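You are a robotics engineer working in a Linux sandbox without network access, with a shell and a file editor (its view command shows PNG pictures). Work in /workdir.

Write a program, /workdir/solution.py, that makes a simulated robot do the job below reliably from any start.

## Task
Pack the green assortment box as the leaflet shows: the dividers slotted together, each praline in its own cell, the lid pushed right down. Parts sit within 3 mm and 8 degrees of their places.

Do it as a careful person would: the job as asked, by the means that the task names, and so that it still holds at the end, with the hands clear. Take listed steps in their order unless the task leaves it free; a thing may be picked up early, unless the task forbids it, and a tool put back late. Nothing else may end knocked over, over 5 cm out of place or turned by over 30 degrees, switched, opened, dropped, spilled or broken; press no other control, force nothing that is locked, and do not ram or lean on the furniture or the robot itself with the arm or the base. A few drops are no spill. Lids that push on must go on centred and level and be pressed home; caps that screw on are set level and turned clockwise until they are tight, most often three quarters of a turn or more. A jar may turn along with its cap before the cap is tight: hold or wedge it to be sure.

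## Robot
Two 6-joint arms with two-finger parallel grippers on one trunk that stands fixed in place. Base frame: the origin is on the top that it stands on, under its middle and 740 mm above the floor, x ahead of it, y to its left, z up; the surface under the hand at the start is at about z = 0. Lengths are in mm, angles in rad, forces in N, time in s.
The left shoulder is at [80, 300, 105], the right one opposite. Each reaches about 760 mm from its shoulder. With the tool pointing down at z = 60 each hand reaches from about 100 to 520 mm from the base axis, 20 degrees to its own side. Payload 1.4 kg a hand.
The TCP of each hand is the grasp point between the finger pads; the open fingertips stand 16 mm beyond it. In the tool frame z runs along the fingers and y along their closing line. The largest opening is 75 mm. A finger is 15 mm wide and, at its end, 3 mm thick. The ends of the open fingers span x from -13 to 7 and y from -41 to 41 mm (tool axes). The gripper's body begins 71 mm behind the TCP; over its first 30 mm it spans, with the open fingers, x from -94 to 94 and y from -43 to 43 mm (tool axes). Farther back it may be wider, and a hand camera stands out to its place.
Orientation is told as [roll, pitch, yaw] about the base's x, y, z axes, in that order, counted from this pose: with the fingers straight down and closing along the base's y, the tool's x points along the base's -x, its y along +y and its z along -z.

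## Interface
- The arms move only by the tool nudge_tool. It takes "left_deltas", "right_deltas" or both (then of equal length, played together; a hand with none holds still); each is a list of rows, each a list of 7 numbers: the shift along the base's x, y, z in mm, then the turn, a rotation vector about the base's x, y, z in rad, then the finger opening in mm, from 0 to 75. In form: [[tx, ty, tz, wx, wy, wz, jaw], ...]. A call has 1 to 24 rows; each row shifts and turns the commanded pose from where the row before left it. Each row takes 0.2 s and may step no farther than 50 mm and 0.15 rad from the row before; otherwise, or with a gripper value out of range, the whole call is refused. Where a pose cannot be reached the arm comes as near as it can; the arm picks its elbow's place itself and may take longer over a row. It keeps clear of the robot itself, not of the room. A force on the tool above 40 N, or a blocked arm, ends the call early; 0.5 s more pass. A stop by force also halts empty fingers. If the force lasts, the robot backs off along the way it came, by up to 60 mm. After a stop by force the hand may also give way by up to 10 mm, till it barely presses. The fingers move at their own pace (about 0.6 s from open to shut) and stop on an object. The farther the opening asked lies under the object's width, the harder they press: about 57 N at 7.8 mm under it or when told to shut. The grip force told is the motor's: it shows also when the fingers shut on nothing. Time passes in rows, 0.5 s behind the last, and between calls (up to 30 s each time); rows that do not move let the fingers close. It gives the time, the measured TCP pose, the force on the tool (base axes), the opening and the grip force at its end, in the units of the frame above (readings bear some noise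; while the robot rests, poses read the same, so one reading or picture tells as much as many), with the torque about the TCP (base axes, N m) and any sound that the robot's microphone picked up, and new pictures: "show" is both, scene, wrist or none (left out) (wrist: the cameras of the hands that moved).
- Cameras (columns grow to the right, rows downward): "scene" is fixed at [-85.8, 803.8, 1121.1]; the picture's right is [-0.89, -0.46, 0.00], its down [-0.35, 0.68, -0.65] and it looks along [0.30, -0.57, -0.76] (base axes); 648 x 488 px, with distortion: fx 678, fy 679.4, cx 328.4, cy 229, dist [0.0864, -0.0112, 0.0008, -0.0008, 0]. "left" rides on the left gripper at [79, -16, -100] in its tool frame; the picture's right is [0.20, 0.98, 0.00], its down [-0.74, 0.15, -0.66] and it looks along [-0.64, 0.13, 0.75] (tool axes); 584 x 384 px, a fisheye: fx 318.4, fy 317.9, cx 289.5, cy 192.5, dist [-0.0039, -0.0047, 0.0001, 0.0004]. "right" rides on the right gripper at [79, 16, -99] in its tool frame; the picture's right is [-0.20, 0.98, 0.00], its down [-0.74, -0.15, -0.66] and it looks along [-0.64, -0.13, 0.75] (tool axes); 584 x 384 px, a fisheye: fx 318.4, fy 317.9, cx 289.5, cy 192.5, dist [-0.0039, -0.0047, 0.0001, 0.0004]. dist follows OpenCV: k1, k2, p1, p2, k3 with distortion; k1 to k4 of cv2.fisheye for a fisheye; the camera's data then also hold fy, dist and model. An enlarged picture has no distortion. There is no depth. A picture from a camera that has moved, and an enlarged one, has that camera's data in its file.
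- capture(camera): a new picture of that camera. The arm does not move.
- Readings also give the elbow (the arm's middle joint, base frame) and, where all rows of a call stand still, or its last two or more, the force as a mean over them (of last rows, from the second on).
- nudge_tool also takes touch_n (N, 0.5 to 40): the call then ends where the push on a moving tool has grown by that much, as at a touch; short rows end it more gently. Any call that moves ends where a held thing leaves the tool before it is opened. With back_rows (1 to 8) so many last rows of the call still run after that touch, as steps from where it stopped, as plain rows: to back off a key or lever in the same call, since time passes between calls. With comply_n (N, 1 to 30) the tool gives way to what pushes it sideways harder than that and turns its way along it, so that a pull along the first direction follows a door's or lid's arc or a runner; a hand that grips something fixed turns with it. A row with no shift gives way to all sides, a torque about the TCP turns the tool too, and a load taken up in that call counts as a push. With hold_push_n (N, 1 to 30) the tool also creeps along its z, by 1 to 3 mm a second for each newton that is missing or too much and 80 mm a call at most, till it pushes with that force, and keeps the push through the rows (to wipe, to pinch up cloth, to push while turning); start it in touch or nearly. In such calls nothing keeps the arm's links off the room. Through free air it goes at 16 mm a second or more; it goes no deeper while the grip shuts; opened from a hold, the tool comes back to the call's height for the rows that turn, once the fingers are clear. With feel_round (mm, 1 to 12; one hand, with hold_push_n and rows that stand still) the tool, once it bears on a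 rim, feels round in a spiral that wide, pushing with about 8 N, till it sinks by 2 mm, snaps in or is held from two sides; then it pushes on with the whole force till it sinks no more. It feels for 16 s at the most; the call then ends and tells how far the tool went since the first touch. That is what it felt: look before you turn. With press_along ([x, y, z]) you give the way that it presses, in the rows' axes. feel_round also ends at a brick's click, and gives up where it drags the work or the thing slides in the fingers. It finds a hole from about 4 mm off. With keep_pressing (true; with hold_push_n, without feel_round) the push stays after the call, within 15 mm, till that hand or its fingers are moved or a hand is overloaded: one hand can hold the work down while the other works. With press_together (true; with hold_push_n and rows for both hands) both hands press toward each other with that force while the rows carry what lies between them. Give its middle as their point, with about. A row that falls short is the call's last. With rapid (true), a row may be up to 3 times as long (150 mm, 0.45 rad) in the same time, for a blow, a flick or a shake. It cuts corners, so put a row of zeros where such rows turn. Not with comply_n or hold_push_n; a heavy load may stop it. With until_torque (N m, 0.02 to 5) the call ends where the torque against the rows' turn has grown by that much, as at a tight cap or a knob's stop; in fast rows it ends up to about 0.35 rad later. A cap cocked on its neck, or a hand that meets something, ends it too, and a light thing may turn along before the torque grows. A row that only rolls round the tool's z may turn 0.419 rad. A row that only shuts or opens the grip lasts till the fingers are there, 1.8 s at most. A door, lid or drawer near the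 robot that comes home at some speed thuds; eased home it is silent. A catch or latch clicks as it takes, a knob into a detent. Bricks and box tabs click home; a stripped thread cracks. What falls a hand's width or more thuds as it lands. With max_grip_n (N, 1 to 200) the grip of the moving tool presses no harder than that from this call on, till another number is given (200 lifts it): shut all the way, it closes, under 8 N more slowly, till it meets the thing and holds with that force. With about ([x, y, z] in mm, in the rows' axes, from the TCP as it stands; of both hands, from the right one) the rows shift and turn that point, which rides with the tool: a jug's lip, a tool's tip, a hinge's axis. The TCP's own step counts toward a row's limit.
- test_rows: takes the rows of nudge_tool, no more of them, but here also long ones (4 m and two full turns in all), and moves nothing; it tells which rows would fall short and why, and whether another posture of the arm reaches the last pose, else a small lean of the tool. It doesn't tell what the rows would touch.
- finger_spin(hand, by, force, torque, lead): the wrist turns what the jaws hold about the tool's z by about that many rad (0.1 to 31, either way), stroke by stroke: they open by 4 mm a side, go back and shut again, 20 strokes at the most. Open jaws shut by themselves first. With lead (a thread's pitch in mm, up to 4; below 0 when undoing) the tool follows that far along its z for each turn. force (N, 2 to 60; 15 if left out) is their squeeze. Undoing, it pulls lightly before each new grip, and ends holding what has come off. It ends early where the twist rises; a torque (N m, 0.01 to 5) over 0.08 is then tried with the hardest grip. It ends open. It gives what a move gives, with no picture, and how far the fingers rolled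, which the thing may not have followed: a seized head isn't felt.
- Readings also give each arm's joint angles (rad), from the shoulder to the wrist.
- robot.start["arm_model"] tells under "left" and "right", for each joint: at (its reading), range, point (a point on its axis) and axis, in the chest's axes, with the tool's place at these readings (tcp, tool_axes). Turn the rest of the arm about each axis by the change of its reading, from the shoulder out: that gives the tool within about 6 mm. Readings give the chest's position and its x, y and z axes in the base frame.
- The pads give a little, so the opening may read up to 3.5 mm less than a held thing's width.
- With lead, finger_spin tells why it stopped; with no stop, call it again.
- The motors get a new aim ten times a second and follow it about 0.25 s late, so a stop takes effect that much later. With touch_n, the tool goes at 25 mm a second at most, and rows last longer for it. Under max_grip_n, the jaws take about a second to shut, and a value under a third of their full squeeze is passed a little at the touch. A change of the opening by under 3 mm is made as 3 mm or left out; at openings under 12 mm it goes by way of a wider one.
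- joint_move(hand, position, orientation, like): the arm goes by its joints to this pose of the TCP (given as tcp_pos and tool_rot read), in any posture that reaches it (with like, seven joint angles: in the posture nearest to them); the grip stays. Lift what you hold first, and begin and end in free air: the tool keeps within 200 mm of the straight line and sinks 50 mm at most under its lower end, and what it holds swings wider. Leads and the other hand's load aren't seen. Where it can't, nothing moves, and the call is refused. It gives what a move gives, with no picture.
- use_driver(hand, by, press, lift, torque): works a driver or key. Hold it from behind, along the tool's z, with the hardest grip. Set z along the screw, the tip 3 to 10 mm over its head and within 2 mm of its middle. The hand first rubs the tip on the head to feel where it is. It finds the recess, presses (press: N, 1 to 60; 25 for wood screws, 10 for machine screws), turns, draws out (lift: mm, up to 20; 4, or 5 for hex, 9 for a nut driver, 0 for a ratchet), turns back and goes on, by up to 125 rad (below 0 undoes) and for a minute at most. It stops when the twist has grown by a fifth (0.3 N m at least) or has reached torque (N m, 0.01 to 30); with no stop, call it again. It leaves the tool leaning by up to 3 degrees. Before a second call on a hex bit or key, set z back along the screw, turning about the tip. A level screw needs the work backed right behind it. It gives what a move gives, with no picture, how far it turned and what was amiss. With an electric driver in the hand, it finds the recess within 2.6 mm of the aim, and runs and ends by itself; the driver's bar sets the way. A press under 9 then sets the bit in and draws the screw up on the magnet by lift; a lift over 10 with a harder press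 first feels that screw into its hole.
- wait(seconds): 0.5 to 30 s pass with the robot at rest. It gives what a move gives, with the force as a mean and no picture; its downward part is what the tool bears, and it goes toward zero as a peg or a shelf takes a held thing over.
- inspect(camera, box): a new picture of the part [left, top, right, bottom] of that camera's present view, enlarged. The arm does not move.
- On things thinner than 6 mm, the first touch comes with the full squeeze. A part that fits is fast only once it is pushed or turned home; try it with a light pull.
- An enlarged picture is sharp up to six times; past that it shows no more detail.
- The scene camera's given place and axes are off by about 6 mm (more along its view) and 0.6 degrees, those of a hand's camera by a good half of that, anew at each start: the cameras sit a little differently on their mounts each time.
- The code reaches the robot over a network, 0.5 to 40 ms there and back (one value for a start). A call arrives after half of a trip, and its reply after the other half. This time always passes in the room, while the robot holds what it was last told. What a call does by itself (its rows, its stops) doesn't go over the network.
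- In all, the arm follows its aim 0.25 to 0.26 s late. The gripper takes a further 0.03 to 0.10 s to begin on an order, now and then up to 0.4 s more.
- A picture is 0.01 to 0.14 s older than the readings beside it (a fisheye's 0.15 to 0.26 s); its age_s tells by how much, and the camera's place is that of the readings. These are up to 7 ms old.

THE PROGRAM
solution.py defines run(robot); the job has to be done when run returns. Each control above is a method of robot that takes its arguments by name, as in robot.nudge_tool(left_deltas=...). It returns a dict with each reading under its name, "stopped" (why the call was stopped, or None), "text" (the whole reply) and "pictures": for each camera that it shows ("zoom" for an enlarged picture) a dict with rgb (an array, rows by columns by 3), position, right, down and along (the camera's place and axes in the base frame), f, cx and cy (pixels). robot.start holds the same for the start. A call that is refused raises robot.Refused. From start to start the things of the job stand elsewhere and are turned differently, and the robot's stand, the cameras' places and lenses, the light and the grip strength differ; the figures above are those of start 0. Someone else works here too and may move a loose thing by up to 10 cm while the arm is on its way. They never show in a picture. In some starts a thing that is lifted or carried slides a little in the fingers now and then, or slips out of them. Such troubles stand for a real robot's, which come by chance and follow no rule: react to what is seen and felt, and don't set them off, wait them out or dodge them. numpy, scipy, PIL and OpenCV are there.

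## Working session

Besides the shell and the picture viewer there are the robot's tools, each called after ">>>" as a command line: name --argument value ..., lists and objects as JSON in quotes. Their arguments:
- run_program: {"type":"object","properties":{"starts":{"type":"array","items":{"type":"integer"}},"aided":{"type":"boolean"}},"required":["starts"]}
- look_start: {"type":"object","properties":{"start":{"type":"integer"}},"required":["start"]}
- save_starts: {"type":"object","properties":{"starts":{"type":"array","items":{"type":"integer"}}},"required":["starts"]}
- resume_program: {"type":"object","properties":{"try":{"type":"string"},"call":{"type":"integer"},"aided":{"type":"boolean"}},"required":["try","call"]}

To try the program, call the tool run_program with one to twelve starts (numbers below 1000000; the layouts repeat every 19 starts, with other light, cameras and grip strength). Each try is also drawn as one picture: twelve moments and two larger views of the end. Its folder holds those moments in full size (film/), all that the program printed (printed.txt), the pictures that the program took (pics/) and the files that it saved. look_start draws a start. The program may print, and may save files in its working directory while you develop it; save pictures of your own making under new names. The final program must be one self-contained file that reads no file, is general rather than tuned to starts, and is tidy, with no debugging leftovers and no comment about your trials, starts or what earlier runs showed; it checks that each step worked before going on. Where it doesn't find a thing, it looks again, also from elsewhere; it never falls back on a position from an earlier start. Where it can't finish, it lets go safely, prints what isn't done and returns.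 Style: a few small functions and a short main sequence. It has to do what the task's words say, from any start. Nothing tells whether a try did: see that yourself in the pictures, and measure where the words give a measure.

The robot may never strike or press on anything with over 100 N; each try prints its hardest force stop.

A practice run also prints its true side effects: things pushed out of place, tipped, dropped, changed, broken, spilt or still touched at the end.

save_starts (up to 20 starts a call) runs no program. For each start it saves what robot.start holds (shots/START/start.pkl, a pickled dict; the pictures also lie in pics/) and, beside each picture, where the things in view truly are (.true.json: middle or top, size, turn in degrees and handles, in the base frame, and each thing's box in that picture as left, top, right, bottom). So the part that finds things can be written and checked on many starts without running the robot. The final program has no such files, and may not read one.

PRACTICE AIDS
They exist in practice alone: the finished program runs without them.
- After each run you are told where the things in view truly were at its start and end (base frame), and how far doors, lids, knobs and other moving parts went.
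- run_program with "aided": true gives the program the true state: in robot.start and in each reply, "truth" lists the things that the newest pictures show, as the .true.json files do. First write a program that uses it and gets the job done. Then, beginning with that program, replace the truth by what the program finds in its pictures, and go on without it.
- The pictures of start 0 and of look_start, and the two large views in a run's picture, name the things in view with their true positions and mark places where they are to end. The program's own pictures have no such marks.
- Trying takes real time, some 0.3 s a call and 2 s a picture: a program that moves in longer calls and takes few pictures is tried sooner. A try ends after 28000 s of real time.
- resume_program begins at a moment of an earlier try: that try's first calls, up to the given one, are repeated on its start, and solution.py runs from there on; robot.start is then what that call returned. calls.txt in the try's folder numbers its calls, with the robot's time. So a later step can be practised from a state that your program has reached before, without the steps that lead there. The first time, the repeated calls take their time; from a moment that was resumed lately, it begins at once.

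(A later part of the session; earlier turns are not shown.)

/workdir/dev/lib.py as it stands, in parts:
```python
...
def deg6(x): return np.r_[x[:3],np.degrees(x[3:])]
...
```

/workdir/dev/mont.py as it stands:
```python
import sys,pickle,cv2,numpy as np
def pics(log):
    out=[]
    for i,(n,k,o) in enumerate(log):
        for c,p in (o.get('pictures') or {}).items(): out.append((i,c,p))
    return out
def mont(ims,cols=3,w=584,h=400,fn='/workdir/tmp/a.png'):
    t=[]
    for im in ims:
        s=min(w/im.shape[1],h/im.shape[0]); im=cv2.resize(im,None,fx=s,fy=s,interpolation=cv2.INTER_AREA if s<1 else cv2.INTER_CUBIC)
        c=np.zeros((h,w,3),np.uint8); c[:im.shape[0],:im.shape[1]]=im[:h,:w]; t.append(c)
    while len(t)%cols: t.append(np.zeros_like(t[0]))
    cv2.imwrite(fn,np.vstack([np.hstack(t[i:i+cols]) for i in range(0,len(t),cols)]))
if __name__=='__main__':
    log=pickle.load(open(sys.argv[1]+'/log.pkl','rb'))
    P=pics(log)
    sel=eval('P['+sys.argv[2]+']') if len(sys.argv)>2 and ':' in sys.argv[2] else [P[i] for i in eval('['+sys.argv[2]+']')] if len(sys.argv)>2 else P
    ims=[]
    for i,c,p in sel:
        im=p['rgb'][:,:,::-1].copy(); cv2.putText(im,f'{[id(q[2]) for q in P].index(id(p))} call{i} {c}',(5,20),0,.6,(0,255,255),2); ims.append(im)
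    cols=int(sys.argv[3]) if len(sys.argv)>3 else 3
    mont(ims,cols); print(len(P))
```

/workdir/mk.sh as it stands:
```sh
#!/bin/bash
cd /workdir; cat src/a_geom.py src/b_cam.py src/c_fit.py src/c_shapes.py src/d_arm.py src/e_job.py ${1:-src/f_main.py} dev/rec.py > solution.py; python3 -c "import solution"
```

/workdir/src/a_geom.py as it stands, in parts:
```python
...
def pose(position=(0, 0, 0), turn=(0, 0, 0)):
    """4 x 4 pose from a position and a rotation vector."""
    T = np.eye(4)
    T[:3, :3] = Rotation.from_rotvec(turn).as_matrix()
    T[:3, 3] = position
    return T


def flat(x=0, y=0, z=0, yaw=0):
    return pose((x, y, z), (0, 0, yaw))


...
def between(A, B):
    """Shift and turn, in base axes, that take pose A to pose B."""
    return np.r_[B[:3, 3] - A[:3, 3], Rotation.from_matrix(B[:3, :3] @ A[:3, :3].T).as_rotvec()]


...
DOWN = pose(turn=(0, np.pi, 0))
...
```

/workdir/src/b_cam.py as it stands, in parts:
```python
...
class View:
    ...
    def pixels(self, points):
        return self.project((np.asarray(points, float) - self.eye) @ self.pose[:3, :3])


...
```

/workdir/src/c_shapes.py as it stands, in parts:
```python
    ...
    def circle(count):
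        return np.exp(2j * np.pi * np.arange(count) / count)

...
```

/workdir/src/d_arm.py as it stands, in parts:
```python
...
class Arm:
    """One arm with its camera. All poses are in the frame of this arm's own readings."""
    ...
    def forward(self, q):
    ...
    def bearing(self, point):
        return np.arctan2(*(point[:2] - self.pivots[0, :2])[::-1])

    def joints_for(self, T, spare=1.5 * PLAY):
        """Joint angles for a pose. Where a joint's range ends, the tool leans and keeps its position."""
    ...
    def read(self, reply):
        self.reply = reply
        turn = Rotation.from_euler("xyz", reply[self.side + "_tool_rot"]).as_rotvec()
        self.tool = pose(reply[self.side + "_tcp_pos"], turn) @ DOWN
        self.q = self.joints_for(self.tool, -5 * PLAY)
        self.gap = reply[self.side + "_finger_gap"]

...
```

```bash
cd /workdir && cat src/c_shapes.py src/d_arm.py
```

```text
# ---------------------------------------------------------------- the parts

LID_TOP = 31.9


def ring(half_x, half_y, z):
    return np.array([[half_x, half_y, z], [-half_x, half_y, z], [-half_x, -half_y, z], [half_x, -half_y, z]])


def sides(corners):
    return [(corners[k - 1], corners[k]) for k in range(len(corners))]


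def box_shape():
    rings = [ring(63.5, 44.46, 0), ring(63.5, 44.46, 4.15), ring(59.15, 40.15, 4.15), ring(59.15, 40.15, 20.15),
             ring(58.15, 39.15, 21.15), ring(56.73, 37.63, 21.15), ring(56.13, 37.03, 20.55), ring(56.13, 37.03, 4.2)]
    walls = [np.vstack([r[[k - 1, k]] for r in rings[2:]]) for k in range(4)]
    uprights = [edge for k in (0, 2, 6) for edge in zip(rings[k], rings[k + 1])]
    return Shape([np.vstack(rings[:2])] + walls, sum(map(sides, rings), uprights))


FINGER = [(16, -5.3, 6.7, -0.05, 2.85), (-10.4, -27.4, 6.7, 0.65, 7.6), (-30, -45.6, 7.1, 2.1, 15.4),
          (-47.5, -61.5, 7, 3.1, 23), (-75, -72, 10, 3, 33)]


def finger_shape(gap):
    """Both fingers and the gripper's body in the tool frame, with the edges of the fingers' ends."""
    solids, edges = [np.vstack([ring(22, 48, -68), ring(22, 48, -100)]) - [3, 0, 0]], []
    for way in (1, -1):
        rings = [np.array([(x, way * (gap / 2 + y), z) for x, y in ((x0, y0), (x1, y0), (x1, y1), (x0, y1))])
                 for z, x0, x1, y0, y1 in FINGER]
        solids += [np.vstack(pair) for pair in zip(rings, rings[1:])]
        edges += sides(rings[0]) + [*zip(rings[0], rings[1]), *zip(rings[1], rings[2])]
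    return Shape(solids, edges, density=4)


def lid_shape():
    foot, top = ring(63, 43.85, 0), ring(63, 43.85, LID_TOP)
    bow = [(a * x, y, LID_TOP + z) for x, z in ((23, 0), (29, 5), (29, 14), (21, 19)) for a in (1, -1) for y in (9, -9)]
    ribbon = [((a * x0, b * y0, z0), (a * x1, b * y1, LID_TOP)) for a in (1, -1) for b in (1, -1)
              for x0, y0, z0, x1, y1 in ((63, 6.13, 0, 63, 6.13), (30, 6.13, LID_TOP, 63, 6.13),
                                         (6.13, 43.85, 0, 6.13, 43.85), (6.13, 10, LID_TOP, 6.13, 43.85))]
    return Shape([np.vstack([foot, top]), np.array(bow)], sides(foot) + sides(top) + [*zip(foot, top)] + ribbon)


def divider_shape(long, foot=0.0):
    """A divider from the height foot up: the long one has two notches above, the short one has one below."""
    def mirror(points):
        return [(-x, z) for x, z in points[::-1]]

    def faces(points):
        return [np.array([(x, y, z) for x, z in points]) for y in (-1.1, 1.1)]

    if long:
        half = [(55.5, foot), (55.5, 17), (21.85, 17), (20.42, 15), (20.42, 8.45), (17.78, 8.45), (17.78, 15), (16.35, 17)]
        pieces = [half[1:5] + [(55.5, 8.45)], half[5:] + mirror(half[5:]), [half[0], (55.5, 8.45), (-55.5, 8.45), (-55.5, foot)]]
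    else:
        half = [(1.3, 8.6), (1.3, foot), (36.5, foot), (36.5, 17)]
        pieces = [half + [(1.3, 17)], [(36.5, 17), (36.5, 8.6), (-36.5, 8.6), (-36.5, 17)]]
    front, back = faces(half + mirror(half))
    solids = [np.vstack(faces(piece)) for piece in pieces + [mirror(pieces[0])]]
    return Shape(solids, sides(front) + sides(back) + [*zip(front, back)], tint=np.array([-0.7, 1.7, -1]))


def praline_outline(kind):
    def circle(count):
        return np.exp(2j * np.pi * np.arange(count) / count)

    def rounded(corners, radius, count):
        bend = np.exp(1j * np.pi / len(corners) * np.linspace(-1, 1, count))
        return (corners[:, None] * (1 + radius / abs(corners[0]) * bend)).ravel()

    turn = np.angle(circle(24))
    points = {
        "dark": rounded((8.95 + 8.95j) * circle(4), 3.05, 4),
        "white": circle(32) * (12.75 + 0.7 * (circle(32) ** 8).real),
        "raspberry": 13 * np.sin(turn) ** 3 + 0.8125j * (np.cos(np.outer(turn, range(5))) @ [2.5, 13, -5, -2, -1]),
        "pistachio": rounded(11.95 * circle(6), 1.75, 2),
        "orange": 13 * circle(24),
        "violet": 14.5 * np.cos(turn) + 11.5j * np.sin(turn),
    }[kind]
    return np.c_[points.real, points.imag]


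def praline_shape(kind):
    foot, top = (np.insert(praline_outline(kind), 2, z, axis=1) for z in (0, 23.75))
    bars = [] if kind == "raspberry" else BARS
    return Shape([np.vstack([foot, top])], sum(map(sides, bars), sides(foot) + sides(top)), [*zip(foot, top)], 1.5)


TABLE, WOOD, TRAY = (195, 190, 185), (190, 150, 95), (180, 175, 165)
GREEN, PINK, GOLD, BROWN, CREAM = (75, 95, 75), (205, 150, 160), (185, 160, 55), (55, 38, 30), (205, 205, 190)
PRALINES = {"dark": (BROWN, GOLD), "white": (CREAM, BROWN), "raspberry": ((165, 45, 50), None),
            "pistachio": ((130, 160, 75), CREAM), "orange": ((190, 120, 30), BROWN), "violet": ((115, 80, 155), CREAM)}
BARS = [np.array([(x + side + 2.05 * end, 7.1 * end, 24.3) for side, end in ((-.73, -1), (.73, -1), (.73, 1), (-.73, 1))])
        for x in (-4.5, 0, 4.5)]
FLOOR, RIM, PITCH = 4.2, 21.15, 38.2


@dataclass(eq=False)
class Part:
    """A thing of the job. Its frame is at the middle of its underside."""
    name: str
    shape: Shape
    base: float             # height at which it stands before it is packed
    top: float              # height of the face that the sketch shows
    patches: list           # the sketch: outlines with their colours,
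    ground: tuple           # on this colour,
    grain: float            # at so many mm a pixel
    yaw_step: float         # degrees between the turns at which the sketch is tried
    edge_weight: float
    enough: float           # share of its edges that a picture has to show
    symmetric: bool = True
    place: np.ndarray = None    # its pose in the box
    tips: float = 0         # height of the fingertips when they grip it
    width: float = 0        # between the fingers
    squeeze: float = 0      # N
    seen: dict = field(default_factory=dict)    # last pose by each arm's own readings

    def __post_init__(self):
        half = (abs(self.patches[0][0][:, :2]).max(0) / self.grain).astype(int) + 5
        sketch = np.full((*(8 * half[::-1] + 4), 3), self.ground, np.uint8)
        for outline, colour in self.patches:
            cv2.fillPoly(sketch, [np.int32((outline[:, :2] / self.grain + half + 0.5) * 4)], colour)
        self.sketch = cv2.GaussianBlur(cv2.resize(sketch, None, fx=0.25, fy=0.25, interpolation=cv2.INTER_AREA), (0, 0), 0.7)


def make_box():
    return Part("box", box_shape(), 0, 14, [(ring(63, 45, 0), GREEN)], TABLE, 2.5, 8, 0.2, 0.45,
                tips=11, width=3, squeeze=12)


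def make_lid():
    patches = [(ring(63, 44, 0), GREEN), (ring(63, 6, 0), PINK), (ring(6, 44, 0), PINK), (ring(29, 9, 0), PINK)]
    return Part("lid", lid_shape(), 10, LID_TOP, patches, (160, 140, 115), 2, 6, 1.0, 0.55,
                place=flat(z=FLOOR), tips=LID_TOP + 2.5, width=16, squeeze=25)


def make_divider(long, place):
    return Part("long divider" if long else "short divider", divider_shape(long), 5, 13,
                [(ring(55.5 if long else 36.5, 2.5, 0), GOLD)], WOOD, 1.5, 4, 0, 0.45,
                place=place, tips=8.5, width=2.2, squeeze=20)


def make_praline(kind, place):
    body, bars = PRALINES[kind]
    outline = praline_outline(kind)
    return Part(kind + " praline", praline_shape(kind), 4, 24, [(outline, body)] + [(bar, bars) for bar in BARS if bars],
                TRAY, 0.9, 10, 1.2, 0.6, bars is not None, place, tips=15.5, width=np.ptp(outline[:, 1]), squeeze=4)


# ---------------------------------------------------------------- arms

PLAY = np.array([9, 26, 18, 24, 21, 18]) * 1e-3     # how far a joint's command must lead before it moves
YIELD = np.array([.33, .55, .5, .45, .35, .42])     # the share of a short further lead that it then follows
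WEIGHT = np.array([1, 1, .6, 30, 30, 50])           # mm of miss for each mm and rad
CRUISE = 112
TIP = 16


class Trouble(Exception):
    pass


class Arm:
    """One arm with its camera. All poses are in the frame of this arm's own readings."""

    def __init__(self, robot, side):
        self.robot, self.side = robot, side
        model = robot.start["arm_model"][side]
        chest = np.array(robot.start["chest position"])
        joints = [j for j, axis in enumerate(model["axis"]) if norm(axis) > 0.5]
        self.home = np.array(model["at"])[joints]
        self.limits = np.array(model["range"])[joints].T + [[0.005], [-0.005]]
        self.pivots = np.array(model["point"])[joints] + chest
        self.axes = unit(np.array(model["axis"])[joints])
        self.home_pose = pose(model["tcp"] + chest, Rotation.from_matrix(np.array(model["tool_axes"]).T).as_rotvec())
        self.breakaway = 1.3 * np.array([PLAY, PLAY])
        self.jaw, self.load, self.held = 75.0, None, None
        self.read(robot.start)
        self.lens = View(robot.start["pictures"][side])
        self.mount = inv(self.tool) @ self.lens.pose

    def forward(self, q):
        T, pivots, axes = np.eye(4), [], []
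        for pivot, axis, angle in zip(self.pivots, self.axes, q - self.home):
            pivots.append(apply(T, pivot))
            axes.append(T[:3, :3] @ axis)
            T = T @ pose(pivot, axis * angle) @ pose(-pivot)
        T = T @ self.home_pose
        return T, np.vstack([np.cross(axes, T[:3, 3] - pivots).T, np.transpose(axes)])

    def bearing(self, point):
        return np.arctan2(*(point[:2] - self.pivots[0, :2])[::-1])

    def joints_for(self, T, spare=1.5 * PLAY):
        """Joint angles for a pose. Where a joint's range ends, the tool leans and keeps its position."""
        low, high = self.limits + [spare, -spare]
        q = np.r_[-self.bearing(T[:3, 3]), self.home[1:]]
        for _ in range(30):
            here, jacobian = self.forward(q)
            miss, jacobian = between(here, T) * REACH_MM, jacobian * REACH_MM[:, None]
            wanted = q + np.linalg.lstsq(jacobian, miss, rcond=None)[0]
            blocked = (q <= low) & (wanted < low) | (q >= high) & (wanted > high)
            step = np.linalg.lstsq(jacobian * ~blocked, miss, rcond=None)[0]
            q = np.clip(q + step / max(1, abs(step).max() / 0.5), low, high)
            if abs(step).max() < 1e-4:
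                break
        return q

    def read(self, reply):
        self.reply = reply
        turn = Rotation.from_euler("xyz", reply[self.side + "_tool_rot"]).as_rotvec()
        self.tool = pose(reply[self.side + "_tcp_pos"], turn) @ DOWN
        self.q = self.joints_for(self.tool, -5 * PLAY)
        self.gap = reply[self.side + "_finger_gap"]

    def reset_aim(self):
        """Commands the present pose outright, so that later rows count from a known aim."""
        self.aim = self.tool
        self.read(self.robot.joint_move(hand=self.side, position=self.reply[self.side + "_tcp_pos"],
                                        orientation=self.reply[self.side + "_tool_rot"],
                                        like=self.reply[self.side + "_joint angles"]))

    def play(self, path, **options):
        rows = []
        for q in path:
            T = self.forward(np.clip(q, *self.limits))[0]
            step = between(self.aim, T)
            count = int(max(norm(step[:3]) / 49, norm(step[3:]) / 0.148)) + 1
            rows += [[*map(float, step / count), float(self.jaw)]] * count
            self.aim = T
        for first in range(0, len(rows), 24):
            self.read(self.robot.nudge_tool(**{self.side + "_deltas": rows[first:first + 24]}, **options))
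            if self.reply["stopped"]:
                note("stopped", self)
                self.reset_aim()
                return False
        return True

    def travel(self, *goals, pace=28):
        """Through the poses, each joint's command leading by its play."""
        path, q = [], self.q
        for goal in goals:
            start, q = q, self.joints_for(goal)
            count = int(max(norm(self.forward(q)[1][:3] @ (q - start)) / pace, abs(q - start).max() / 0.12)) + 1
            lead = 0.9 * PLAY * np.clip((q - start) / 0.004, -1, 1)
            path += list(np.linspace(start, q, count + 1)[1:] + lead)
        return self.play(path + [path[-1], q])

    def settle(self, goal, within=0.6):
        """Taps the joints toward a near pose, learning how hard a tap each one needs."""
        if norm(between(self.tool, goal) * WEIGHT) > 7:
            self.travel(goal, pace=10)
        target = self.joints_for(goal)
        for _ in range(10):
            start, jacobian = self.q, self.forward(self.q)[1] * WEIGHT[:, None]
            if norm(jacobian @ (target - start)) < within:
                break
            wish = (target - start) * (abs(target - start) * norm(jacobian, axis=0) > within / 3)
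            which = (wish > 0).astype(int), np.arange(6)
            tap = np.sign(wish) * (self.breakaway[which] + np.minimum(0.8 * abs(wish) / YIELD, 2 * PLAY))
            if not self.play([start + tap, start + np.clip(wish, -PLAY, PLAY) / 2]):
                break
            short = (0.8 * wish - (self.q - start)) * np.sign(wish) / YIELD
            self.breakaway[which] = np.clip(self.breakaway[which] + np.clip(0.4 * short, -0.15 * PLAY, 0.15 * PLAY),
                                            0.9 * PLAY, [2.6, 1.9, 1.9, 1.9, 1.9, 1.9] * PLAY)

    def fly(self, goal):
        """Up clear of everything, across, and down to the goal."""
        if norm(between(self.tool, goal)[:2]) < 25 and abs(between(self.tool, goal)[5]) < 0.3:
            return self.travel(goal)
        return self.travel(*(flat(z=CRUISE - T[2, 3]) @ T for T in (self.tool, goal) if T[2, 3] < CRUISE - 8), goal)

    def fingers(self, opening, squeeze=20):
        self.jaw = opening
        self.play([self.q] * 5, max_grip_n=squeeze)

    def handiest(self, *poses):
        return min(poses, key=lambda T: abs(self.joints_for(T)[5]))

    def look(self, points=None):
        """The whole view of the hand's camera, or an enlargement of the part that shows these points."""
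        self.lens.pose = self.tool @ self.mount
        if points is None:
            picture = self.robot.capture(camera=self.side)["pictures"][self.side]
        else:
            pixels = self.lens.pixels(points)
            corner = np.clip(pixels.min(0) - 25, 0, self.lens.size - 60)
            box = np.r_[corner, np.clip(pixels.max(0) + 25, corner + 60, self.lens.size)]
            picture = self.robot.inspect(camera=self.side, box=[int(v) for v in box])["pictures"]["zoom"]
        view = View(picture)
        view.pose, view.screens = self.lens.pose, [(finger_shape(self.gap), self.tool, 0.8)]
        note("look", self, view)
        return view

    def calibrate(self):
        """Finds where the camera truly sits, from where it sees the fingers."""
        self.reset_aim()
        fingers = finger_shape(self.gap)
        view = self.look(apply(self.tool, fingers.points))
        view.screens = []
        seen = best_fit(fingers, self.tool, [view], np.array([3, 3, 3, .005, .005, .005]), 0.5)
        if seen is None:
            raise Trouble(f"the {self.side} camera does not show the fingers")
        self.mount = inv(seen) @ self.tool @ self.mount
```

```bash
cd /workdir && cat src/e_job.py src/f_main.py dev/rec.py dev/lib.py dev/m.py
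```

```text
# ---------------------------------------------------------------- finding things

LOOSE = np.array([7, 7, 7, .06, .06, .08])
CLOSE = np.array([3, 3, 3, .025, .025, .03])
HALF_TURN = flat(yaw=np.pi)


def above(T, height):
    return flat(z=height) @ T


def look_at(arm, part, guess, doubt=LOOSE, screens=(), hunt=False):
    """The part's pose from an enlarged picture of the place where it should be, or None."""
    view = arm.look(apply(guess, part.shape.corners * (1 + 0.5 * hunt)))
    view.screens += [(shape, guess @ T, margin) for shape, T, margin in screens]
    if hunt:
        guess = (likely_places(part, view, guess[:3, 3], np.ptp(part.shape.corners[:, 0]) / 2 + 40) or [guess])[0]
    if "divider" in part.name:
        view.screens.append((RACK, guess, 0))
    T = best_fit(part.shape, guess, [view], doubt, part.enough)
    if T is not None:
        part.seen[arm.side] = T
    return T


RACK = Shape([np.vstack([ring(90, 40, -5), ring(90, 40, 3.5)])])


def find(arm, part, hint, avoid=None):
    """Looks down on the arm's side of the table, nearest the hint first, till it has the part's pose."""
    spots = [np.array([x, y]) + arm.pivots[0, :2] * [0, 1] for x in (190, 280, 370) for y in (-300, -150, 0, 150, 300)]
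    spots = [spot for spot in spots if 120 < norm(spot - arm.pivots[0, :2]) < 440 and abs(spot[1]) < 500]
    for spot in [hint[:2]] + sorted(spots, key=lambda spot: norm(spot - hint[:2])):
        arm.fly(flat(*spot, 145, arm.bearing(spot)) @ DOWN)
        for guess in likely_places(part, arm.look(), [*spot, part.base], 200)[:3]:
            if avoid is not None and norm(guess[:2, 3] - avoid[:2, 3]) < 60:
                continue
            if norm(guess[:2, 3] - arm.tool[:2, 3]) > 45:
                arm.fly(flat(*guess[:2, 3], 125, arm.bearing(guess[:3, 3])) @ DOWN)
            T = look_at(arm, part, guess, hunt=True)
            if T is not None and tilt_of(T) < 0.3 and abs(T[2, 3] - part.base) < 28:
                return T
    raise Trouble(f"the {part.name} is nowhere to be seen")


# ---------------------------------------------------------------- picking up

def grip_on(arm, part, T, offset=np.eye(4)):
    """The tool's pose in the part's frame, whichever way round suits the wrist."""
    grip = offset @ flat(z=part.tips + TIP)
    return inv(T) @ arm.handiest(T @ grip @ DOWN, T @ grip @ HALF_TURN @ DOWN)


def take(arm, part, T, offset=np.eye(4)):
    """Comes down on the part, looking again on the way, and grips it."""
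    grip, depth = grip_on(arm, part, T, offset), part.shape.corners[:, 2].max() - part.tips
    arm.jaw = part.width + 40
    arm.fly(above(T @ grip, depth + 36))
    T = look_at(arm, part, T)
    if T is None:
        return False
    arm.jaw = part.width + (10 if part.width < 6 else 16)
    arm.settle(above(T @ grip, depth + 26), 1.5)
    arm.settle(above(T @ grip, min(depth, 10) + 5), 1.0)
    T = look_at(arm, part, T, CLOSE)
    if T is None:
        return False
    for height, within in ((min(depth, 10) + 2, 1.0), (4, 1.2), (0, 0.7)):
        arm.settle(above(T @ grip, height), within)
    arm.load, arm.held = part, inv(arm.tool) @ T
    arm.fingers(0, part.squeeze)
    note("gripped", arm, part, grip)
    return abs(arm.gap - part.width + 1) < 3.5


def lift(arm, height):
    arm.travel(above(arm.tool, 8), pace=4)
    arm.travel(above(arm.tool, height - 8), pace=15)


def let_go(arm, wider=9):
    arm.fingers(arm.gap + wider + 2)
    arm.load = None
    lift(arm, 30)


# ---------------------------------------------------------------- putting into the box

def watch_from_aside(arm, box):
    """Stands the hand beside the box so that its camera sees it from the side."""
    centre = box.seen[arm.side][:3, 3]
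    facing = flat(*centre[:2], 0, arm.bearing(centre) + 0.3 * np.sign(centre[1] - arm.pivots[0, 1]))
    arm.jaw = 75
    arm.fly(facing @ flat(-185, -55, 95) @ pose(turn=(0, -0.45, 0)) @ flat(yaw=-np.pi / 2) @ DOWN)


def in_box(arm, box, watchers, packed):
    """Pose of the held part in the box's frame, from the watchers' cameras, or None."""
    part, views = arm.load, []
    guess = inv(box.seen[arm.side]) @ arm.tool @ arm.held
    others = [(other.shape, other.place, 0.5) for other in packed]
    for watcher in watchers:
        B = box.seen[watcher.side]
        view = watcher.look(apply(B, np.vstack([box.shape.corners, apply(guess, part.shape.corners)])))
        if watcher is not arm:
            view.screens.append((finger_shape(arm.gap), B @ guess @ inv(arm.held), 2))
        clear, view.screens = view.screens, view.screens + [(s, B @ T, m) for s, T, m in others + [(part.shape, guess, 1)]]
        B = best_fit(box.shape, B, [view], LOOSE, box.enough)
        if B is None:
            return None
        box.seen[watcher.side], view.screens = B, clear
        views.append(view.relative_to(B))
        views[-1].screens += others + [(box.shape, np.eye(4), 0)]
    guess = inv(box.seen[arm.side]) @ arm.tool @ arm.held
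    T = best_fit(part.shape, guess, views, CLOSE if arm in watchers else LOOSE, part.enough)
    if T is not None and arm in watchers:
        arm.held = inv(arm.tool) @ box.seen[arm.side] @ T
    elif T is not None:
        box.seen[arm.side] = arm.tool @ arm.held @ inv(T)
    note("inbox", arm, T)
    return T


def misfit(part, T, goal):
    """How far any corner of the part is from the goal: sideways and in height."""
    off = apply(T, part.shape.corners) - apply(goal, part.shape.corners)
    return norm(off[:, :2], axis=1).max(), abs(off[:, 2]).max()


def put_in(arm, box, watchers, packed):
    part = arm.load
    places = [part.place, part.place @ HALF_TURN][:1 + part.symmetric]
    place = min(places, key=lambda T: abs(arm.joints_for(box.seen[arm.side] @ T @ inv(arm.held))[5]))

    def tool_for(height):
        return box.seen[arm.side] @ above(place, height) @ inv(arm.held)

    arm.fly(tool_for(40))
    for height, within in ((20, 1.3 if "praline" in part.name else 0.9),):
        for _ in range(7):
            T = in_box(arm, box, watchers, packed)
            if T is None:
                raise Trouble("lost")
            side, up = misfit(part, T, above(place, height))
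            note("misfit", side, up)
            if side < within and up < 2:
                break
            if side > 4:
                arm.settle(tool_for(max(T[2, 3] - FLOOR, height + 8)), 1.2)
            arm.settle(tool_for(height), 0.45)
    for height in (17, 14, 10, 7, 4, 1):
        arm.settle(tool_for(height), 0.8)
        if height in (14, 7):
            in_box(arm, box, watchers, packed)
    if "praline" not in part.name:
        arm.travel(tool_for(-3), pace=3)
    in_box(arm, box, watchers, packed)
    let_go(arm)
    arm.jaw = 75
    arm.travel(above(arm.tool, 25))
    B = box.seen[arm.side]
    view = arm.look(apply(B, box.shape.corners))
    others = [(other.shape, other.place, 0.5) for other in packed]
    clear, view.screens = view.screens, view.screens + [(s, B @ T, m) for s, T, m in others + [(part.shape, place, 1)]]
    B = best_fit(box.shape, B, [view], LOOSE, box.enough)
    if B is not None:
        box.seen[arm.side], view.screens = B, clear
        view = view.relative_to(B)
        view.screens += others + [(box.shape, np.eye(4), 0)]
        T = best_fit(part.shape, place, [view], CLOSE, 0.3)
        note("final", part, T, place)


def park(arm):
    arm.fly(flat(270, arm.pivots[0, 1] * 0.9, 135) @ DOWN)


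def centre_box(arm, box, to):
    T = box.seen[arm.side]
    wall = min((flat(0, way * 38.6) for way in (1, -1)), key=lambda w: norm((T @ w)[:2, 3] - arm.pivots[0, :2]))
    if not take(arm, box, T, wall):
        raise Trouble("box")
    T = arm.tool @ arm.held
    goal = flat(*(to - T[:2, 3])) @ arm.tool
    arm.travel(above(arm.tool, 4), above(goal, 4), pace=12)
    arm.settle(goal, 1.5)
    box.seen[arm.side] = arm.tool @ arm.held
    let_go(arm)


def run(robot):
    left, right = Arm(robot, "left"), Arm(robot, "right")
    left.calibrate()
    right.calibrate()
    box, packed = make_box(), []
    middle = np.array([255.0, 0])
    find(right, box, middle)
    park(right)
    find(left, box, middle)
    if norm(box.seen["left"][:2, 3] - middle) > 45:
        centre_box(left, box, middle)
        park(left)
        find(right, box, middle)
    watch_from_aside(right, box)
    hint = np.array([260, 270])
    for part in (make_divider(True, flat(z=FLOOR)), *(make_divider(False, flat(x, 0, FLOOR, np.pi / 2)) for x in (-19.1, 19.1))):
        T = find(left, part, hint, box.seen["left"])
        hint = T[:3, 3]
        if not take(left, part, T):
            raise Trouble("take")
        lift(left, 40)
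        put_in(left, box, [left, right], packed)
        packed.append(part)
    park(left)
    park(right)
import pickle, time, traceback
np.set_printoptions(precision=2,suppress=True,linewidth=170)
DBG={'n':0,'ims':[],'r':None}
def d6(x): return np.r_[x[:3],np.degrees(x[3:])].round(1)
def note(kind,*a):
    r=DBG['r']; tag=f'[{len(r.log)-1}]'
    if kind=='look': a[1].idx=DBG['n']; a[1].side=a[0].side; DBG['n']+=1
    elif kind=='fit':
        shape,guess,T,views,q,att=a
        print(tag,'fit',len(shape.points),[getattr(v,'idx',-1) for v in views],'q %.2f'%q,'tries',att+1,'d',d6(six_of(inv(guess)@T)),'at',T[:3,3].round())
        for v in views:
            k,_,o=contour(shape,T,v); DBG['ims'].append((getattr(v,'idx',-1),q,v.pixels(apply(T,shape.points[k])).astype(np.float32),o))
        DBG.setdefault('fits',[]).append((len(shape.points),guess,T,q,[(getattr(v,'idx',-1),v.pose,[(len(s.points),t,m) for s,t,m in v.screens]) for v in views]))
    elif kind=='stopped': print(tag,'STOPPED',a[0].reply['stopped'],a[0].reply['text'][-400:])
    elif kind=='gripped': A=a[0]; print(tag,'gripped',a[1].name,'gap',A.gap,'F',A.reply[A.side+'_grasp_force'],'held err',d6(six_of(a[2]@A.held)))
    elif kind=='inbox':
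        A,T=a; print(tag,'in box',None if T is None else d6(six_of(inv(A.load.place@(HALF_TURN if (inv(A.load.place)@T)[0,0]<0 else np.eye(4)))@T)),'held',d6(six_of(A.held@DOWN@(HALF_TURN if (A.held@DOWN)[0,0]<0 else np.eye(4)))),'F',A.reply[A.side+'_contact_force'],'gap',A.gap)
    elif kind=='final': print(tag,'FINAL',a[0].name,None if a[1] is None else d6(six_of(inv(a[2])@a[1])))
    else: print(tag,kind,*[round(x,2) if isinstance(x,float) else x for x in a])
class Rec:
    def __init__(s,robot):
        s.r=robot; s.log=[('start',{},robot.start)]; s.start=robot.start; s.Refused=robot.Refused; DBG['r']=s
    def __getattr__(s,n):
        f=getattr(s.r,n)
        def g(**k):
            o=f(**k); s.log.append((n,k,o))
            for l in o['text'].split('\n'):
                if any(w in l for w in ('sound','heard','thud','click','slid','left the','reach')): print(f'[{len(s.log)-1}] TEXT',l[:200])
            return o
        return g
    def save(s): pickle.dump(s.log,open('log.pkl','wb')); pickle.dump((DBG['ims'],DBG.get('fits')),open('fits.pkl','wb'))
_run=run
def run(robot):
    r=Rec(robot)
    try: _run(r)
    except Exception: print(traceback.format_exc()[-1500:])
    r.save()
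import sys,pickle,time,glob
sys.path.insert(0,'/workdir/dev')
for _f in ('a_geom','b_cam','c_fit','c_shapes','d_arm'): exec(compile(open(f'/workdir/src/{_f}.py').read(),_f,'exec'))
from mont import mont
np.set_printoptions(precision=2,suppress=True,linewidth=170)
def tool_of(o,side): return pose(o[side+'_tcp_pos'],Rotation.from_euler('xyz',o[side+'_tool_rot']).as_rotvec())@DOWN
def views(run):
    log=pickle.load(open(glob.glob(f'/workdir/runs/{run}*/log.pkl')[0],'rb')) if isinstance(run,str) else run
    last={}; out=[]
    for n,k,o in log:
        last.update({a:b for a,b in o.items() if a!='pictures'})
        for c,p in (o.get('pictures') or {}).items():
            v=View(p); v.name=k.get('camera') if c=='zoom' else c; v.zoom=c=='zoom'; v.read=dict(last); out.append(v)
            v.truth={t['name']:t for t in log[0][2].get('truth',[])}
            if v.name!='scene':
                v.tool=tool_of(last,v.name); v.gap=last[v.name+'_finger_gap']; v.screens=[(finger_shape(v.gap),v.tool,2)]
    return out
def bgr(v,s=1,gamma=1): return cv2.resize((255*(v.rgb[:,:,::-1]/255.)**gamma).astype(np.uint8),None,fx=s,fy=s,interpolation=cv2.INTER_CUBIC)
def draw(im,shape,T,v,s=1,col=None):
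    k,a,o=contour(shape,T,v)
    for p,q in zip(v.pixels(apply(T,shape.points[k])),o): cv2.circle(im,tuple(np.round(((p+.5)*s-.5)*16).astype(int)),14,col or ((0,0,255) if q else (255,255,0)),-1,cv2.LINE_AA,4)
    return im
def deg6(x): return np.r_[x[:3],np.degrees(x[3:])]
def tpose(t,z=None): return flat(*t['centre'][:2],t['foot_top_z'][0] if z is None else z,np.radians(t['yaw']))
def adjust(make,P,psig,groups,reaches,only_outline=False,verbose=True):
    """groups: list of dict(T=pose, views=[(view, base pose, arg)], doubt=..): object pose = base@T"""
    P=np.array(P,float); P0=P.copy(); psig=np.broadcast_to(psig,P.shape); n=len(P)
    for g in groups: g.setdefault('T0',g['T'].copy())
    for reach in reaches:
        H=np.zeros((n+6*len(groups),)*2); b=np.zeros(len(H)); cache={}; rows=[]
        for gi,g in enumerate(groups):
            for v,B,arg in g['views']:
                if arg not in cache:
                    S=make(P,arg,None); cache[arg]=(S,np.stack([(make(P+e*.01,arg,S.counts).points-S.points)/.01 for e in np.eye(n)],-1))
                S,dP=cache[arg]; T=B@g['T']; seen,_,out=contour(S,T,v)
                if len(seen)<3: continue
                J,d,w=edge_clues(S,T,v,reach)
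                if only_outline: w=w*out[:,None]
                rows.append((np.r_[:n,n+6*gi:n+6*gi+6],np.hstack([np.einsum('ni,nik->nk',J[:,:3],dP[seen]),J]),d,w))
        pri=np.r_[1/psig**2,np.concatenate([np.power(g['doubt'],-2.) for g in groups])]
        x0=np.r_[P0-P,np.concatenate([-six_of(inv(g['T0'])@g['T']) for g in groups])]
        x=np.zeros(len(H))
        for width in np.geomspace(.5,.2,5)*reach+.03:
            H=np.diag(pri); b=pri*x0; res=[]
            for idx,J,d,w in rows:
                r=d-(J@x[idx])[:,None]; like=w*np.exp(-.5*(r/width)**2); sh=like/(like.sum(1,keepdims=True)+.3)*.2/width**2
                H[np.ix_(idx,idx)]+=(J.T*sh.sum(1))@J; b[idx]+=(sh*d).sum(1)@J; res.append(np.where(w>.3,abs(r),9).min(1))
            x=np.linalg.solve(H,b)
        P=P+x[:n]
        for gi,g in enumerate(groups): g['T']=g['T']@twist(x[n+6*gi:n+6*gi+6])
        res=np.concatenate(res)
    if verbose: print(P.round(2).tolist(),'in .3: %.2f med %.3f'%((res<.3).mean(),np.median(res[res<.5])),'\n sd',np.sqrt(np.diag(inv(H))[:n]))
    return P
def note(*a): pass
import sys,pickle,cv2,numpy as np
sys.path.insert(0,'/workdir/dev')
from mont import mont,pics
log=pickle.load(open(sys.argv[1]+'/log.pkl','rb')); P=pics(log)
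idx=eval('np.r_['+sys.argv[2]+']'); cols=int(sys.argv[3]); w=int(sys.argv[4]) if len(sys.argv)>4 else 500; gam=float(sys.argv[5]) if len(sys.argv)>5 else 1
ims=[]
for j in idx:
    i,c,p=P[j]; im=(255*(p['rgb'][:,:,::-1]/255.)**gam).astype(np.uint8); cv2.putText(im,f'{j} c{i}',(5,20),0,.6,(0,255,255),2); ims.append(im)
mont(ims,cols,w,w); print(len(P))
```

View /workdir/start0/pics/000_scene.png

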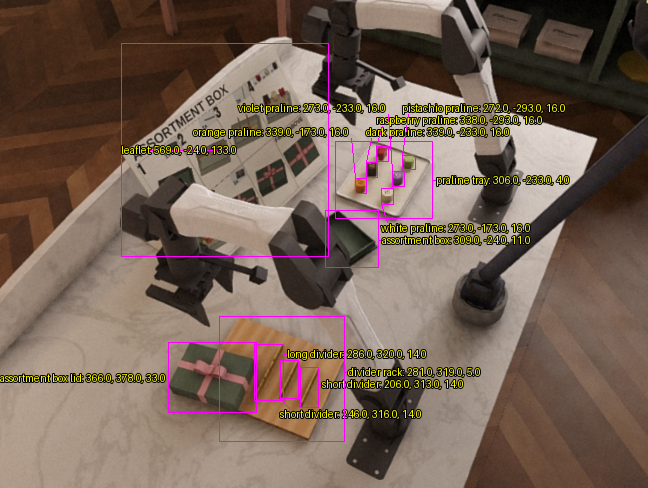

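```bash
cd /workdir && cat dev/mont.py && cat > dev/t14.py <<'E'
exec(open('/workdir/dev/lib.py').read())
S=pickle.load(open('/workdir/shots/3/start.pkl','rb'))
class R: start=S
A=Arm(R,'right')
print(A.limits, A.pivots, A.axes)
for centre in ([255,0],[230,20],[290,-30],[290,30]):
  centre=np.array([*centre,0.])
  print(centre)
  for db,dx,dy,z,tilt,yaw in [(0.3,-185,-55,95,-.45,-90),(0.3,-185,55,95,-.45,-90),(0.3,-185,0,95,-.45,-90),(0.3,-170,0,95,-.45,0),(0.3,-170,0,95,-.7,0),(0.3,-170,0,95,-.45,90),(0.3,-170,55,95,-.45,90),(0.3,-170,-55,95,-.45,90)]:
    facing=flat(*centre[:2],0,A.bearing(centre)+db)
    T=facing@flat(dx,dy,z)@pose(turn=(0,tilt,0))@flat(yaw=np.radians(yaw))@DOWN
    q=A.joints_for(T); T2=A.forward(q)[0]
    A.lens.pose=T2@A.mount
    e=A.lens.eye-centre
    print((db,dx,dy,z,tilt,yaw),'tcp',T2[:3,3].round(),'miss',deg6(between(T2,T)).round(),'q',q.round(1),'px',A.lens.pixels(centre+[0,0,20]).round(),'el %.0f d %.0f'%(np.degrees(np.arctan2(e[2]-20,norm(e[:2]))),norm(e)))
E
python3 dev/t14.py
```

```text
import sys,pickle,cv2,numpy as np
def pics(log):
    out=[]
    for i,(n,k,o) in enumerate(log):
        for c,p in (o.get('pictures') or {}).items(): out.append((i,c,p))
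    return out
def mont(ims,cols=3,w=584,h=400,fn='/workdir/tmp/a.png'):
    t=[]
    for im in ims:
        s=min(w/im.shape[1],h/im.shape[0]); im=cv2.resize(im,None,fx=s,fy=s,interpolation=cv2.INTER_AREA if s<1 else cv2.INTER_CUBIC)
        c=np.zeros((h,w,3),np.uint8); c[:im.shape[0],:im.shape[1]]=im[:h,:w]; t.append(c)
    while len(t)%cols: t.append(np.zeros_like(t[0]))
    cv2.imwrite(fn,np.vstack([np.hstack(t[i:i+cols]) for i in range(0,len(t),cols)]))
if __name__=='__main__':
    log=pickle.load(open(sys.argv[1]+'/log.pkl','rb'))
    P=pics(log)
    sel=eval('P['+sys.argv[2]+']') if len(sys.argv)>2 and ':' in sys.argv[2] else [P[i] for i in eval('['+sys.argv[2]+']')] if len(sys.argv)>2 else P
    ims=[]
    for i,c,p in sel:
        im=p['rgb'][:,:,::-1].copy(); cv2.putText(im,f'{[id(q[2]) for q in P].index(id(p))} call{i} {c}',(5,20),0,.6,(0,255,255),2); ims.append(im)
    cols=int(sys.argv[3]) if len(sys.argv)>3 else 3
    mont(ims,cols); print(len(P))
[[-2.58 -1.53  0.04 -1.53  0.04 -2.05]
 [ 3.01  2.05  3.05  1.53  3.1   2.05]] [[  60.1 -299.9   64. ]
 [  80.1 -299.7  104.9]
 [ 194.  -298.4  343.1]
 [ 445.4 -295.6  363.1]
 [ 484.7 -295.1  289. ]
 [ 445.1 -294.9  253.8]] [[ 0.    0.    1.  ]
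 [-0.01  1.    0.  ]
 [-0.01  1.    0.  ]
 [-0.01  1.    0.  ]
 [-1.   -0.01  0.  ]
 [-0.    0.02 -1.  ]]
[255.   0.   0.]
(0.3, -185, -55, 95, -0.45, -90) tcp [ 257. -193.   95.] miss [ 0.  0. -0. -0. -0. -0.] q [ 0.1 -0.2  2.2  1.   1.2  0.4] px [445. -17.] el 39 d 287
(0.3, -185, 55, 95, -0.45, -90) tcp [ 152. -163.   95.] miss [ 0.  0. -0. -0. -0. -0.] q [ 0.5 -0.7  2.5  1.   1.2  0.8] px [446. 104.] el 34 d 316
(0.3, -185, 0, 95, -0.45, -90) tcp [ 205. -178.   95.] miss [ 0.  0. -0. -0. -0. -0.] q [ 0.2 -0.5  2.4  1.   1.2  0.6] px [448.  47.] el 37 d 297
(0.3, -170, 0, 95, -0.45, 0) tcp [ 209. -164.   95.] miss [-0.  0.  0. -0.  0.  0.] q [ 0.6 -0.5  2.3  0.9  1.3 -0.6] px [314. 185.] el 24 d 322
(0.3, -170, 0, 95, -0.7, 0) tcp [ 209. -164.   95.] miss [ 0. -0.  0.  0. -0.  0.] q [ 0.5 -0.7  2.5  0.8  1.1 -0.7] px [306. 139.] el 19 d 318
(0.3, -170, 0, 95, -0.45, 90) tcp [ 207. -169.   95.] miss [  2.   5.  -0. -51.  16. -19.] q [-0.3 -0.   2.8  1.3  0.3  2. ] px [334.  10.] el 19 d 293
(0.3, -170, 55, 95, -0.45, 90) tcp [ 208. -232.  153.] miss [-52.  83. -58.  23.  59. -25.] q [-0.9 -1.5  2.7  1.5  0.6  2. ] px [116. 127.] el 43 d 384
(0.3, -170, -55, 95, -0.45, 90) tcp [ 261. -182.   95.] miss [  1.   3.  -0. -51.  15. -20.] q [-0.3  0.2  2.5  1.3  0.3  2. ] px [329.  59.] el 17 d 313
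[230.  20.   0.]
(0.3, -185, -55, 95, -0.45, -90) tcp [ 249. -172.   95.] miss [ 0.  0. -0.  0. -0. -0.] q [ 0.2 -0.2  2.2  1.   1.2  0.4] px [445. -17.] el 39 d 287
(0.3, -185, 55, 95, -0.45, -90) tcp [ 141. -151.   95.] miss [-0.  0. -0. -0.  0.  0.] q [ 0.6 -0.7  2.5  1.   1.2  0.8] px [446. 104.] el 34 d 316
(0.3, -185, 0, 95, -0.45, -90) tcp [ 195. -162.   95.] miss [ 0.  0. -0. -0. -0. -0.] q [ 0.3 -0.4  2.4  1.   1.2  0.6] px [448.  47.] el 37 d 297
(0.3, -170, 0, 95, -0.45, 0) tcp [ 198. -147.   95.] miss [ 0.  0. -0. -0.  0.  0.] q [ 0.7 -0.5  2.3  0.9  1.3 -0.6] px [314. 185.] el 24 d 322
(0.3, -170, 0, 95, -0.7, 0) tcp [ 198. -147.   95.] miss [ 0. -0. -0. -0. -0.  0.] q [ 0.6 -0.7  2.5  0.8  1.1 -0.7] px [306. 139.] el 19 d 318
(0.3, -170, 0, 95, -0.45, 90) tcp [ 197. -152.   95.] miss [  1.   5.  -0. -54.  10. -19.] q [-0.2  0.   2.8  1.3  0.3  2. ] px [338.   5.] el 18 d 290
(0.3, -170, 55, 95, -0.45, 90) tcp [ 139. -149.   94.] miss [  5.  13.   1. -47.  17. -18.] q [-0.3 -0.5  3.   1.5  0.4  2. ] px [324. -36.] el 21 d 294
(0.3, -170, -55, 95, -0.45, 90) tcp [ 252. -161.   95.] miss [  1.   3.  -0. -53.   9. -20.] q [-0.2  0.2  2.5  1.4  0.3  2. ] px [333.  56.] el 17 d 312
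[290. -30.   0.]
(0.3, -185, -55, 95, -0.45, -90) tcp [ 268. -222.   95.] miss [-0. -0. -0. -0.  0.  0.] q [-0.  -0.2  2.2  1.   1.2  0.4] px [445. -17.] el 39 d 287
(0.3, -185, 55, 95, -0.45, -90) tcp [ 166. -178.   95.] miss [-0. -0.  0. -0.  0.  0.] q [ 0.3 -0.7  2.5  1.1  1.2  0.8] px [446. 104.] el 34 d 316
(0.3, -185, 0, 95, -0.45, -90) tcp [ 217. -200.   95.] miss [-0. -0. -0. -0.  0.  0.] q [ 0.1 -0.5  2.4  1.   1.2  0.5] px [448.  47.] el 37 d 297
(0.3, -170, 0, 95, -0.45, 0) tcp [ 223. -186.   95.] miss [ 0. -0. -0. -0. -0. -0.] q [ 0.5 -0.5  2.3  1.   1.3 -0.6] px [314. 185.] el 24 d 322
(0.3, -170, 0, 95, -0.7, 0) tcp [ 223. -186.   95.] miss [ 0.  0. -0. -0. -0. -0.] q [ 0.3 -0.7  2.5  0.8  1.1 -0.7] px [306. 139.] el 19 d 318
(0.3, -170, 0, 95, -0.45, 90) tcp [ 220. -191.   95.] miss [  3.   5.  -0. -47.  24. -19.] q [-0.5 -0.1  2.8  1.3  0.4  2. ] px [330.  15.] el 19 d 295
(0.3, -170, 55, 95, -0.45, 90) tcp [ 173. -172.   94.] miss [ -1.   7.   1. -42.  28. -15.] q [-0.6 -0.6  3.   1.5  0.4  2. ] px [328. -16.] el 21 d 293
(0.3, -170, -55, 95, -0.45, 90) tcp [ 272. -211.   95.] miss [  2.   3.  -0. -48.  22. -20.] q [-0.4  0.2  2.6  1.3  0.4  2. ] px [327.  61.] el 18 d 314
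[290.  30.   0.]
(0.3, -185, -55, 95, -0.45, -90) tcp [ 286. -163.   95.] miss [ 0.  0. -0. -0. -0. -0.] q [ 0.2 -0.1  2.1  0.9  1.2  0.6] px [445. -17.] el 39 d 287
(0.3, -185, 55, 95, -0.45, -90) tcp [ 181. -130.   95.] miss [ 0.  0. -0. -0. -0. -0.] q [ 0.6 -0.5  2.4  0.9  1.3  0.9] px [446. 104.] el 34 d 316
(0.3, -185, 0, 95, -0.45, -90) tcp [ 234. -146.   95.] miss [ 0.  0. -0. -0. -0. -0.] q [ 0.4 -0.3  2.3  0.9  1.2  0.7] px [448.  47.] el 37 d 297
(0.3, -170, 0, 95, -0.45, 0) tcp [ 238. -132.   95.] miss [ 0. -0.  0.  0.  0.  0.] q [ 0.7 -0.3  2.2  0.9  1.3 -0.5] px [314. 185.] el 24 d 322
(0.3, -170, 0, 95, -0.7, 0) tcp [ 238. -132.   95.] miss [-0.  0. -0. -0.  0.  0.] q [ 0.6 -0.5  2.4  0.7  1.1 -0.6] px [306. 139.] el 19 d 318
(0.3, -170, 0, 95, -0.45, 90) tcp [ 238. -134.   95.] miss [  0.   2.  -0. -63.   1. -14.] q [-0.   0.3  2.6  1.5  0.1  2. ] px [351. -31.] el 11 d 270
(0.3, -170, 55, 95, -0.45, 90) tcp [ 186. -119.   95.] miss [ -0.   3.   0. -64.  -6. -17.] q [0.1 0.3 2.7 1.5 0.1 2. ] px [ 314. -118.] el 11 d 243
(0.3, -170, -55, 95, -0.45, 90) tcp [ 291. -151.   95.] miss [  0.   2.   0. -61.   6. -16.] q [-0.1  0.4  2.4  1.5  0.1  2. ] px [358.  33.] el 12 d 300
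```

```bash
cd /workdir && sed -i 's/arm.bearing(centre) + 0.3 \* np.sign/arm.bearing(centre) + 0.55 * np.sign/; s/flat(-185, -55, 95)/flat(-185, 50, 95)/' src/e_job.py && ./mk.sh && cat > dev/v.py <<'E'
import sys,pickle,cv2,glob,numpy as np
sys.path.insert(0,'/workdir/dev')
from mont import mont,pics
# usage: v.py RUN "idx" cols width [gamma] [nodots]
run=glob.glob(f'/workdir/runs/{sys.argv[1]}*')[0]
log=pickle.load(open(run+'/log.pkl','rb')); P=pics(log[1:]); ims,_=pickle.load(open(run+'/fits.pkl','rb'))
idx=eval('np.r_['+sys.argv[2]+']'); cols=int(sys.argv[3]); w=int(sys.argv[4]); gam=float(sys.argv[5]) if len(sys.argv)>5 else 0.7
out=[]
for j in idx:
    if j>=len(P): break
    i,c,p=P[j]; im=(255*(p['rgb'][:,:,::-1]/255.)**gam).astype(np.uint8); s=min(w/im.shape[1],w*.8/im.shape[0])
    im=cv2.resize(im,None,fx=s,fy=s,interpolation=cv2.INTER_AREA if s<1 else cv2.INTER_CUBIC); txt=f'{j} c{i+1}'
    for n,(k,q,px,o) in enumerate([a for a in ims if a[0]==j]):
        txt+=' %.2f'%q
        if len(sys.argv)>6: continue
        for a in px: cv2.circle(im,tuple(np.round(((a+.5)*s-.5)*16).astype(int)),12,[(0,0,255),(255,255,0),(0,255,0),(255,0,255)][n%4],-1,cv2.LINE_AA,4)
    cv2.putText(im,txt,(5,18),0,.55,(0,255,255),2); out.append(im)
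mont(out,cols,w,max(i.shape[0] for i in out)); print(len(P))
E
```

```text
(no output)
```

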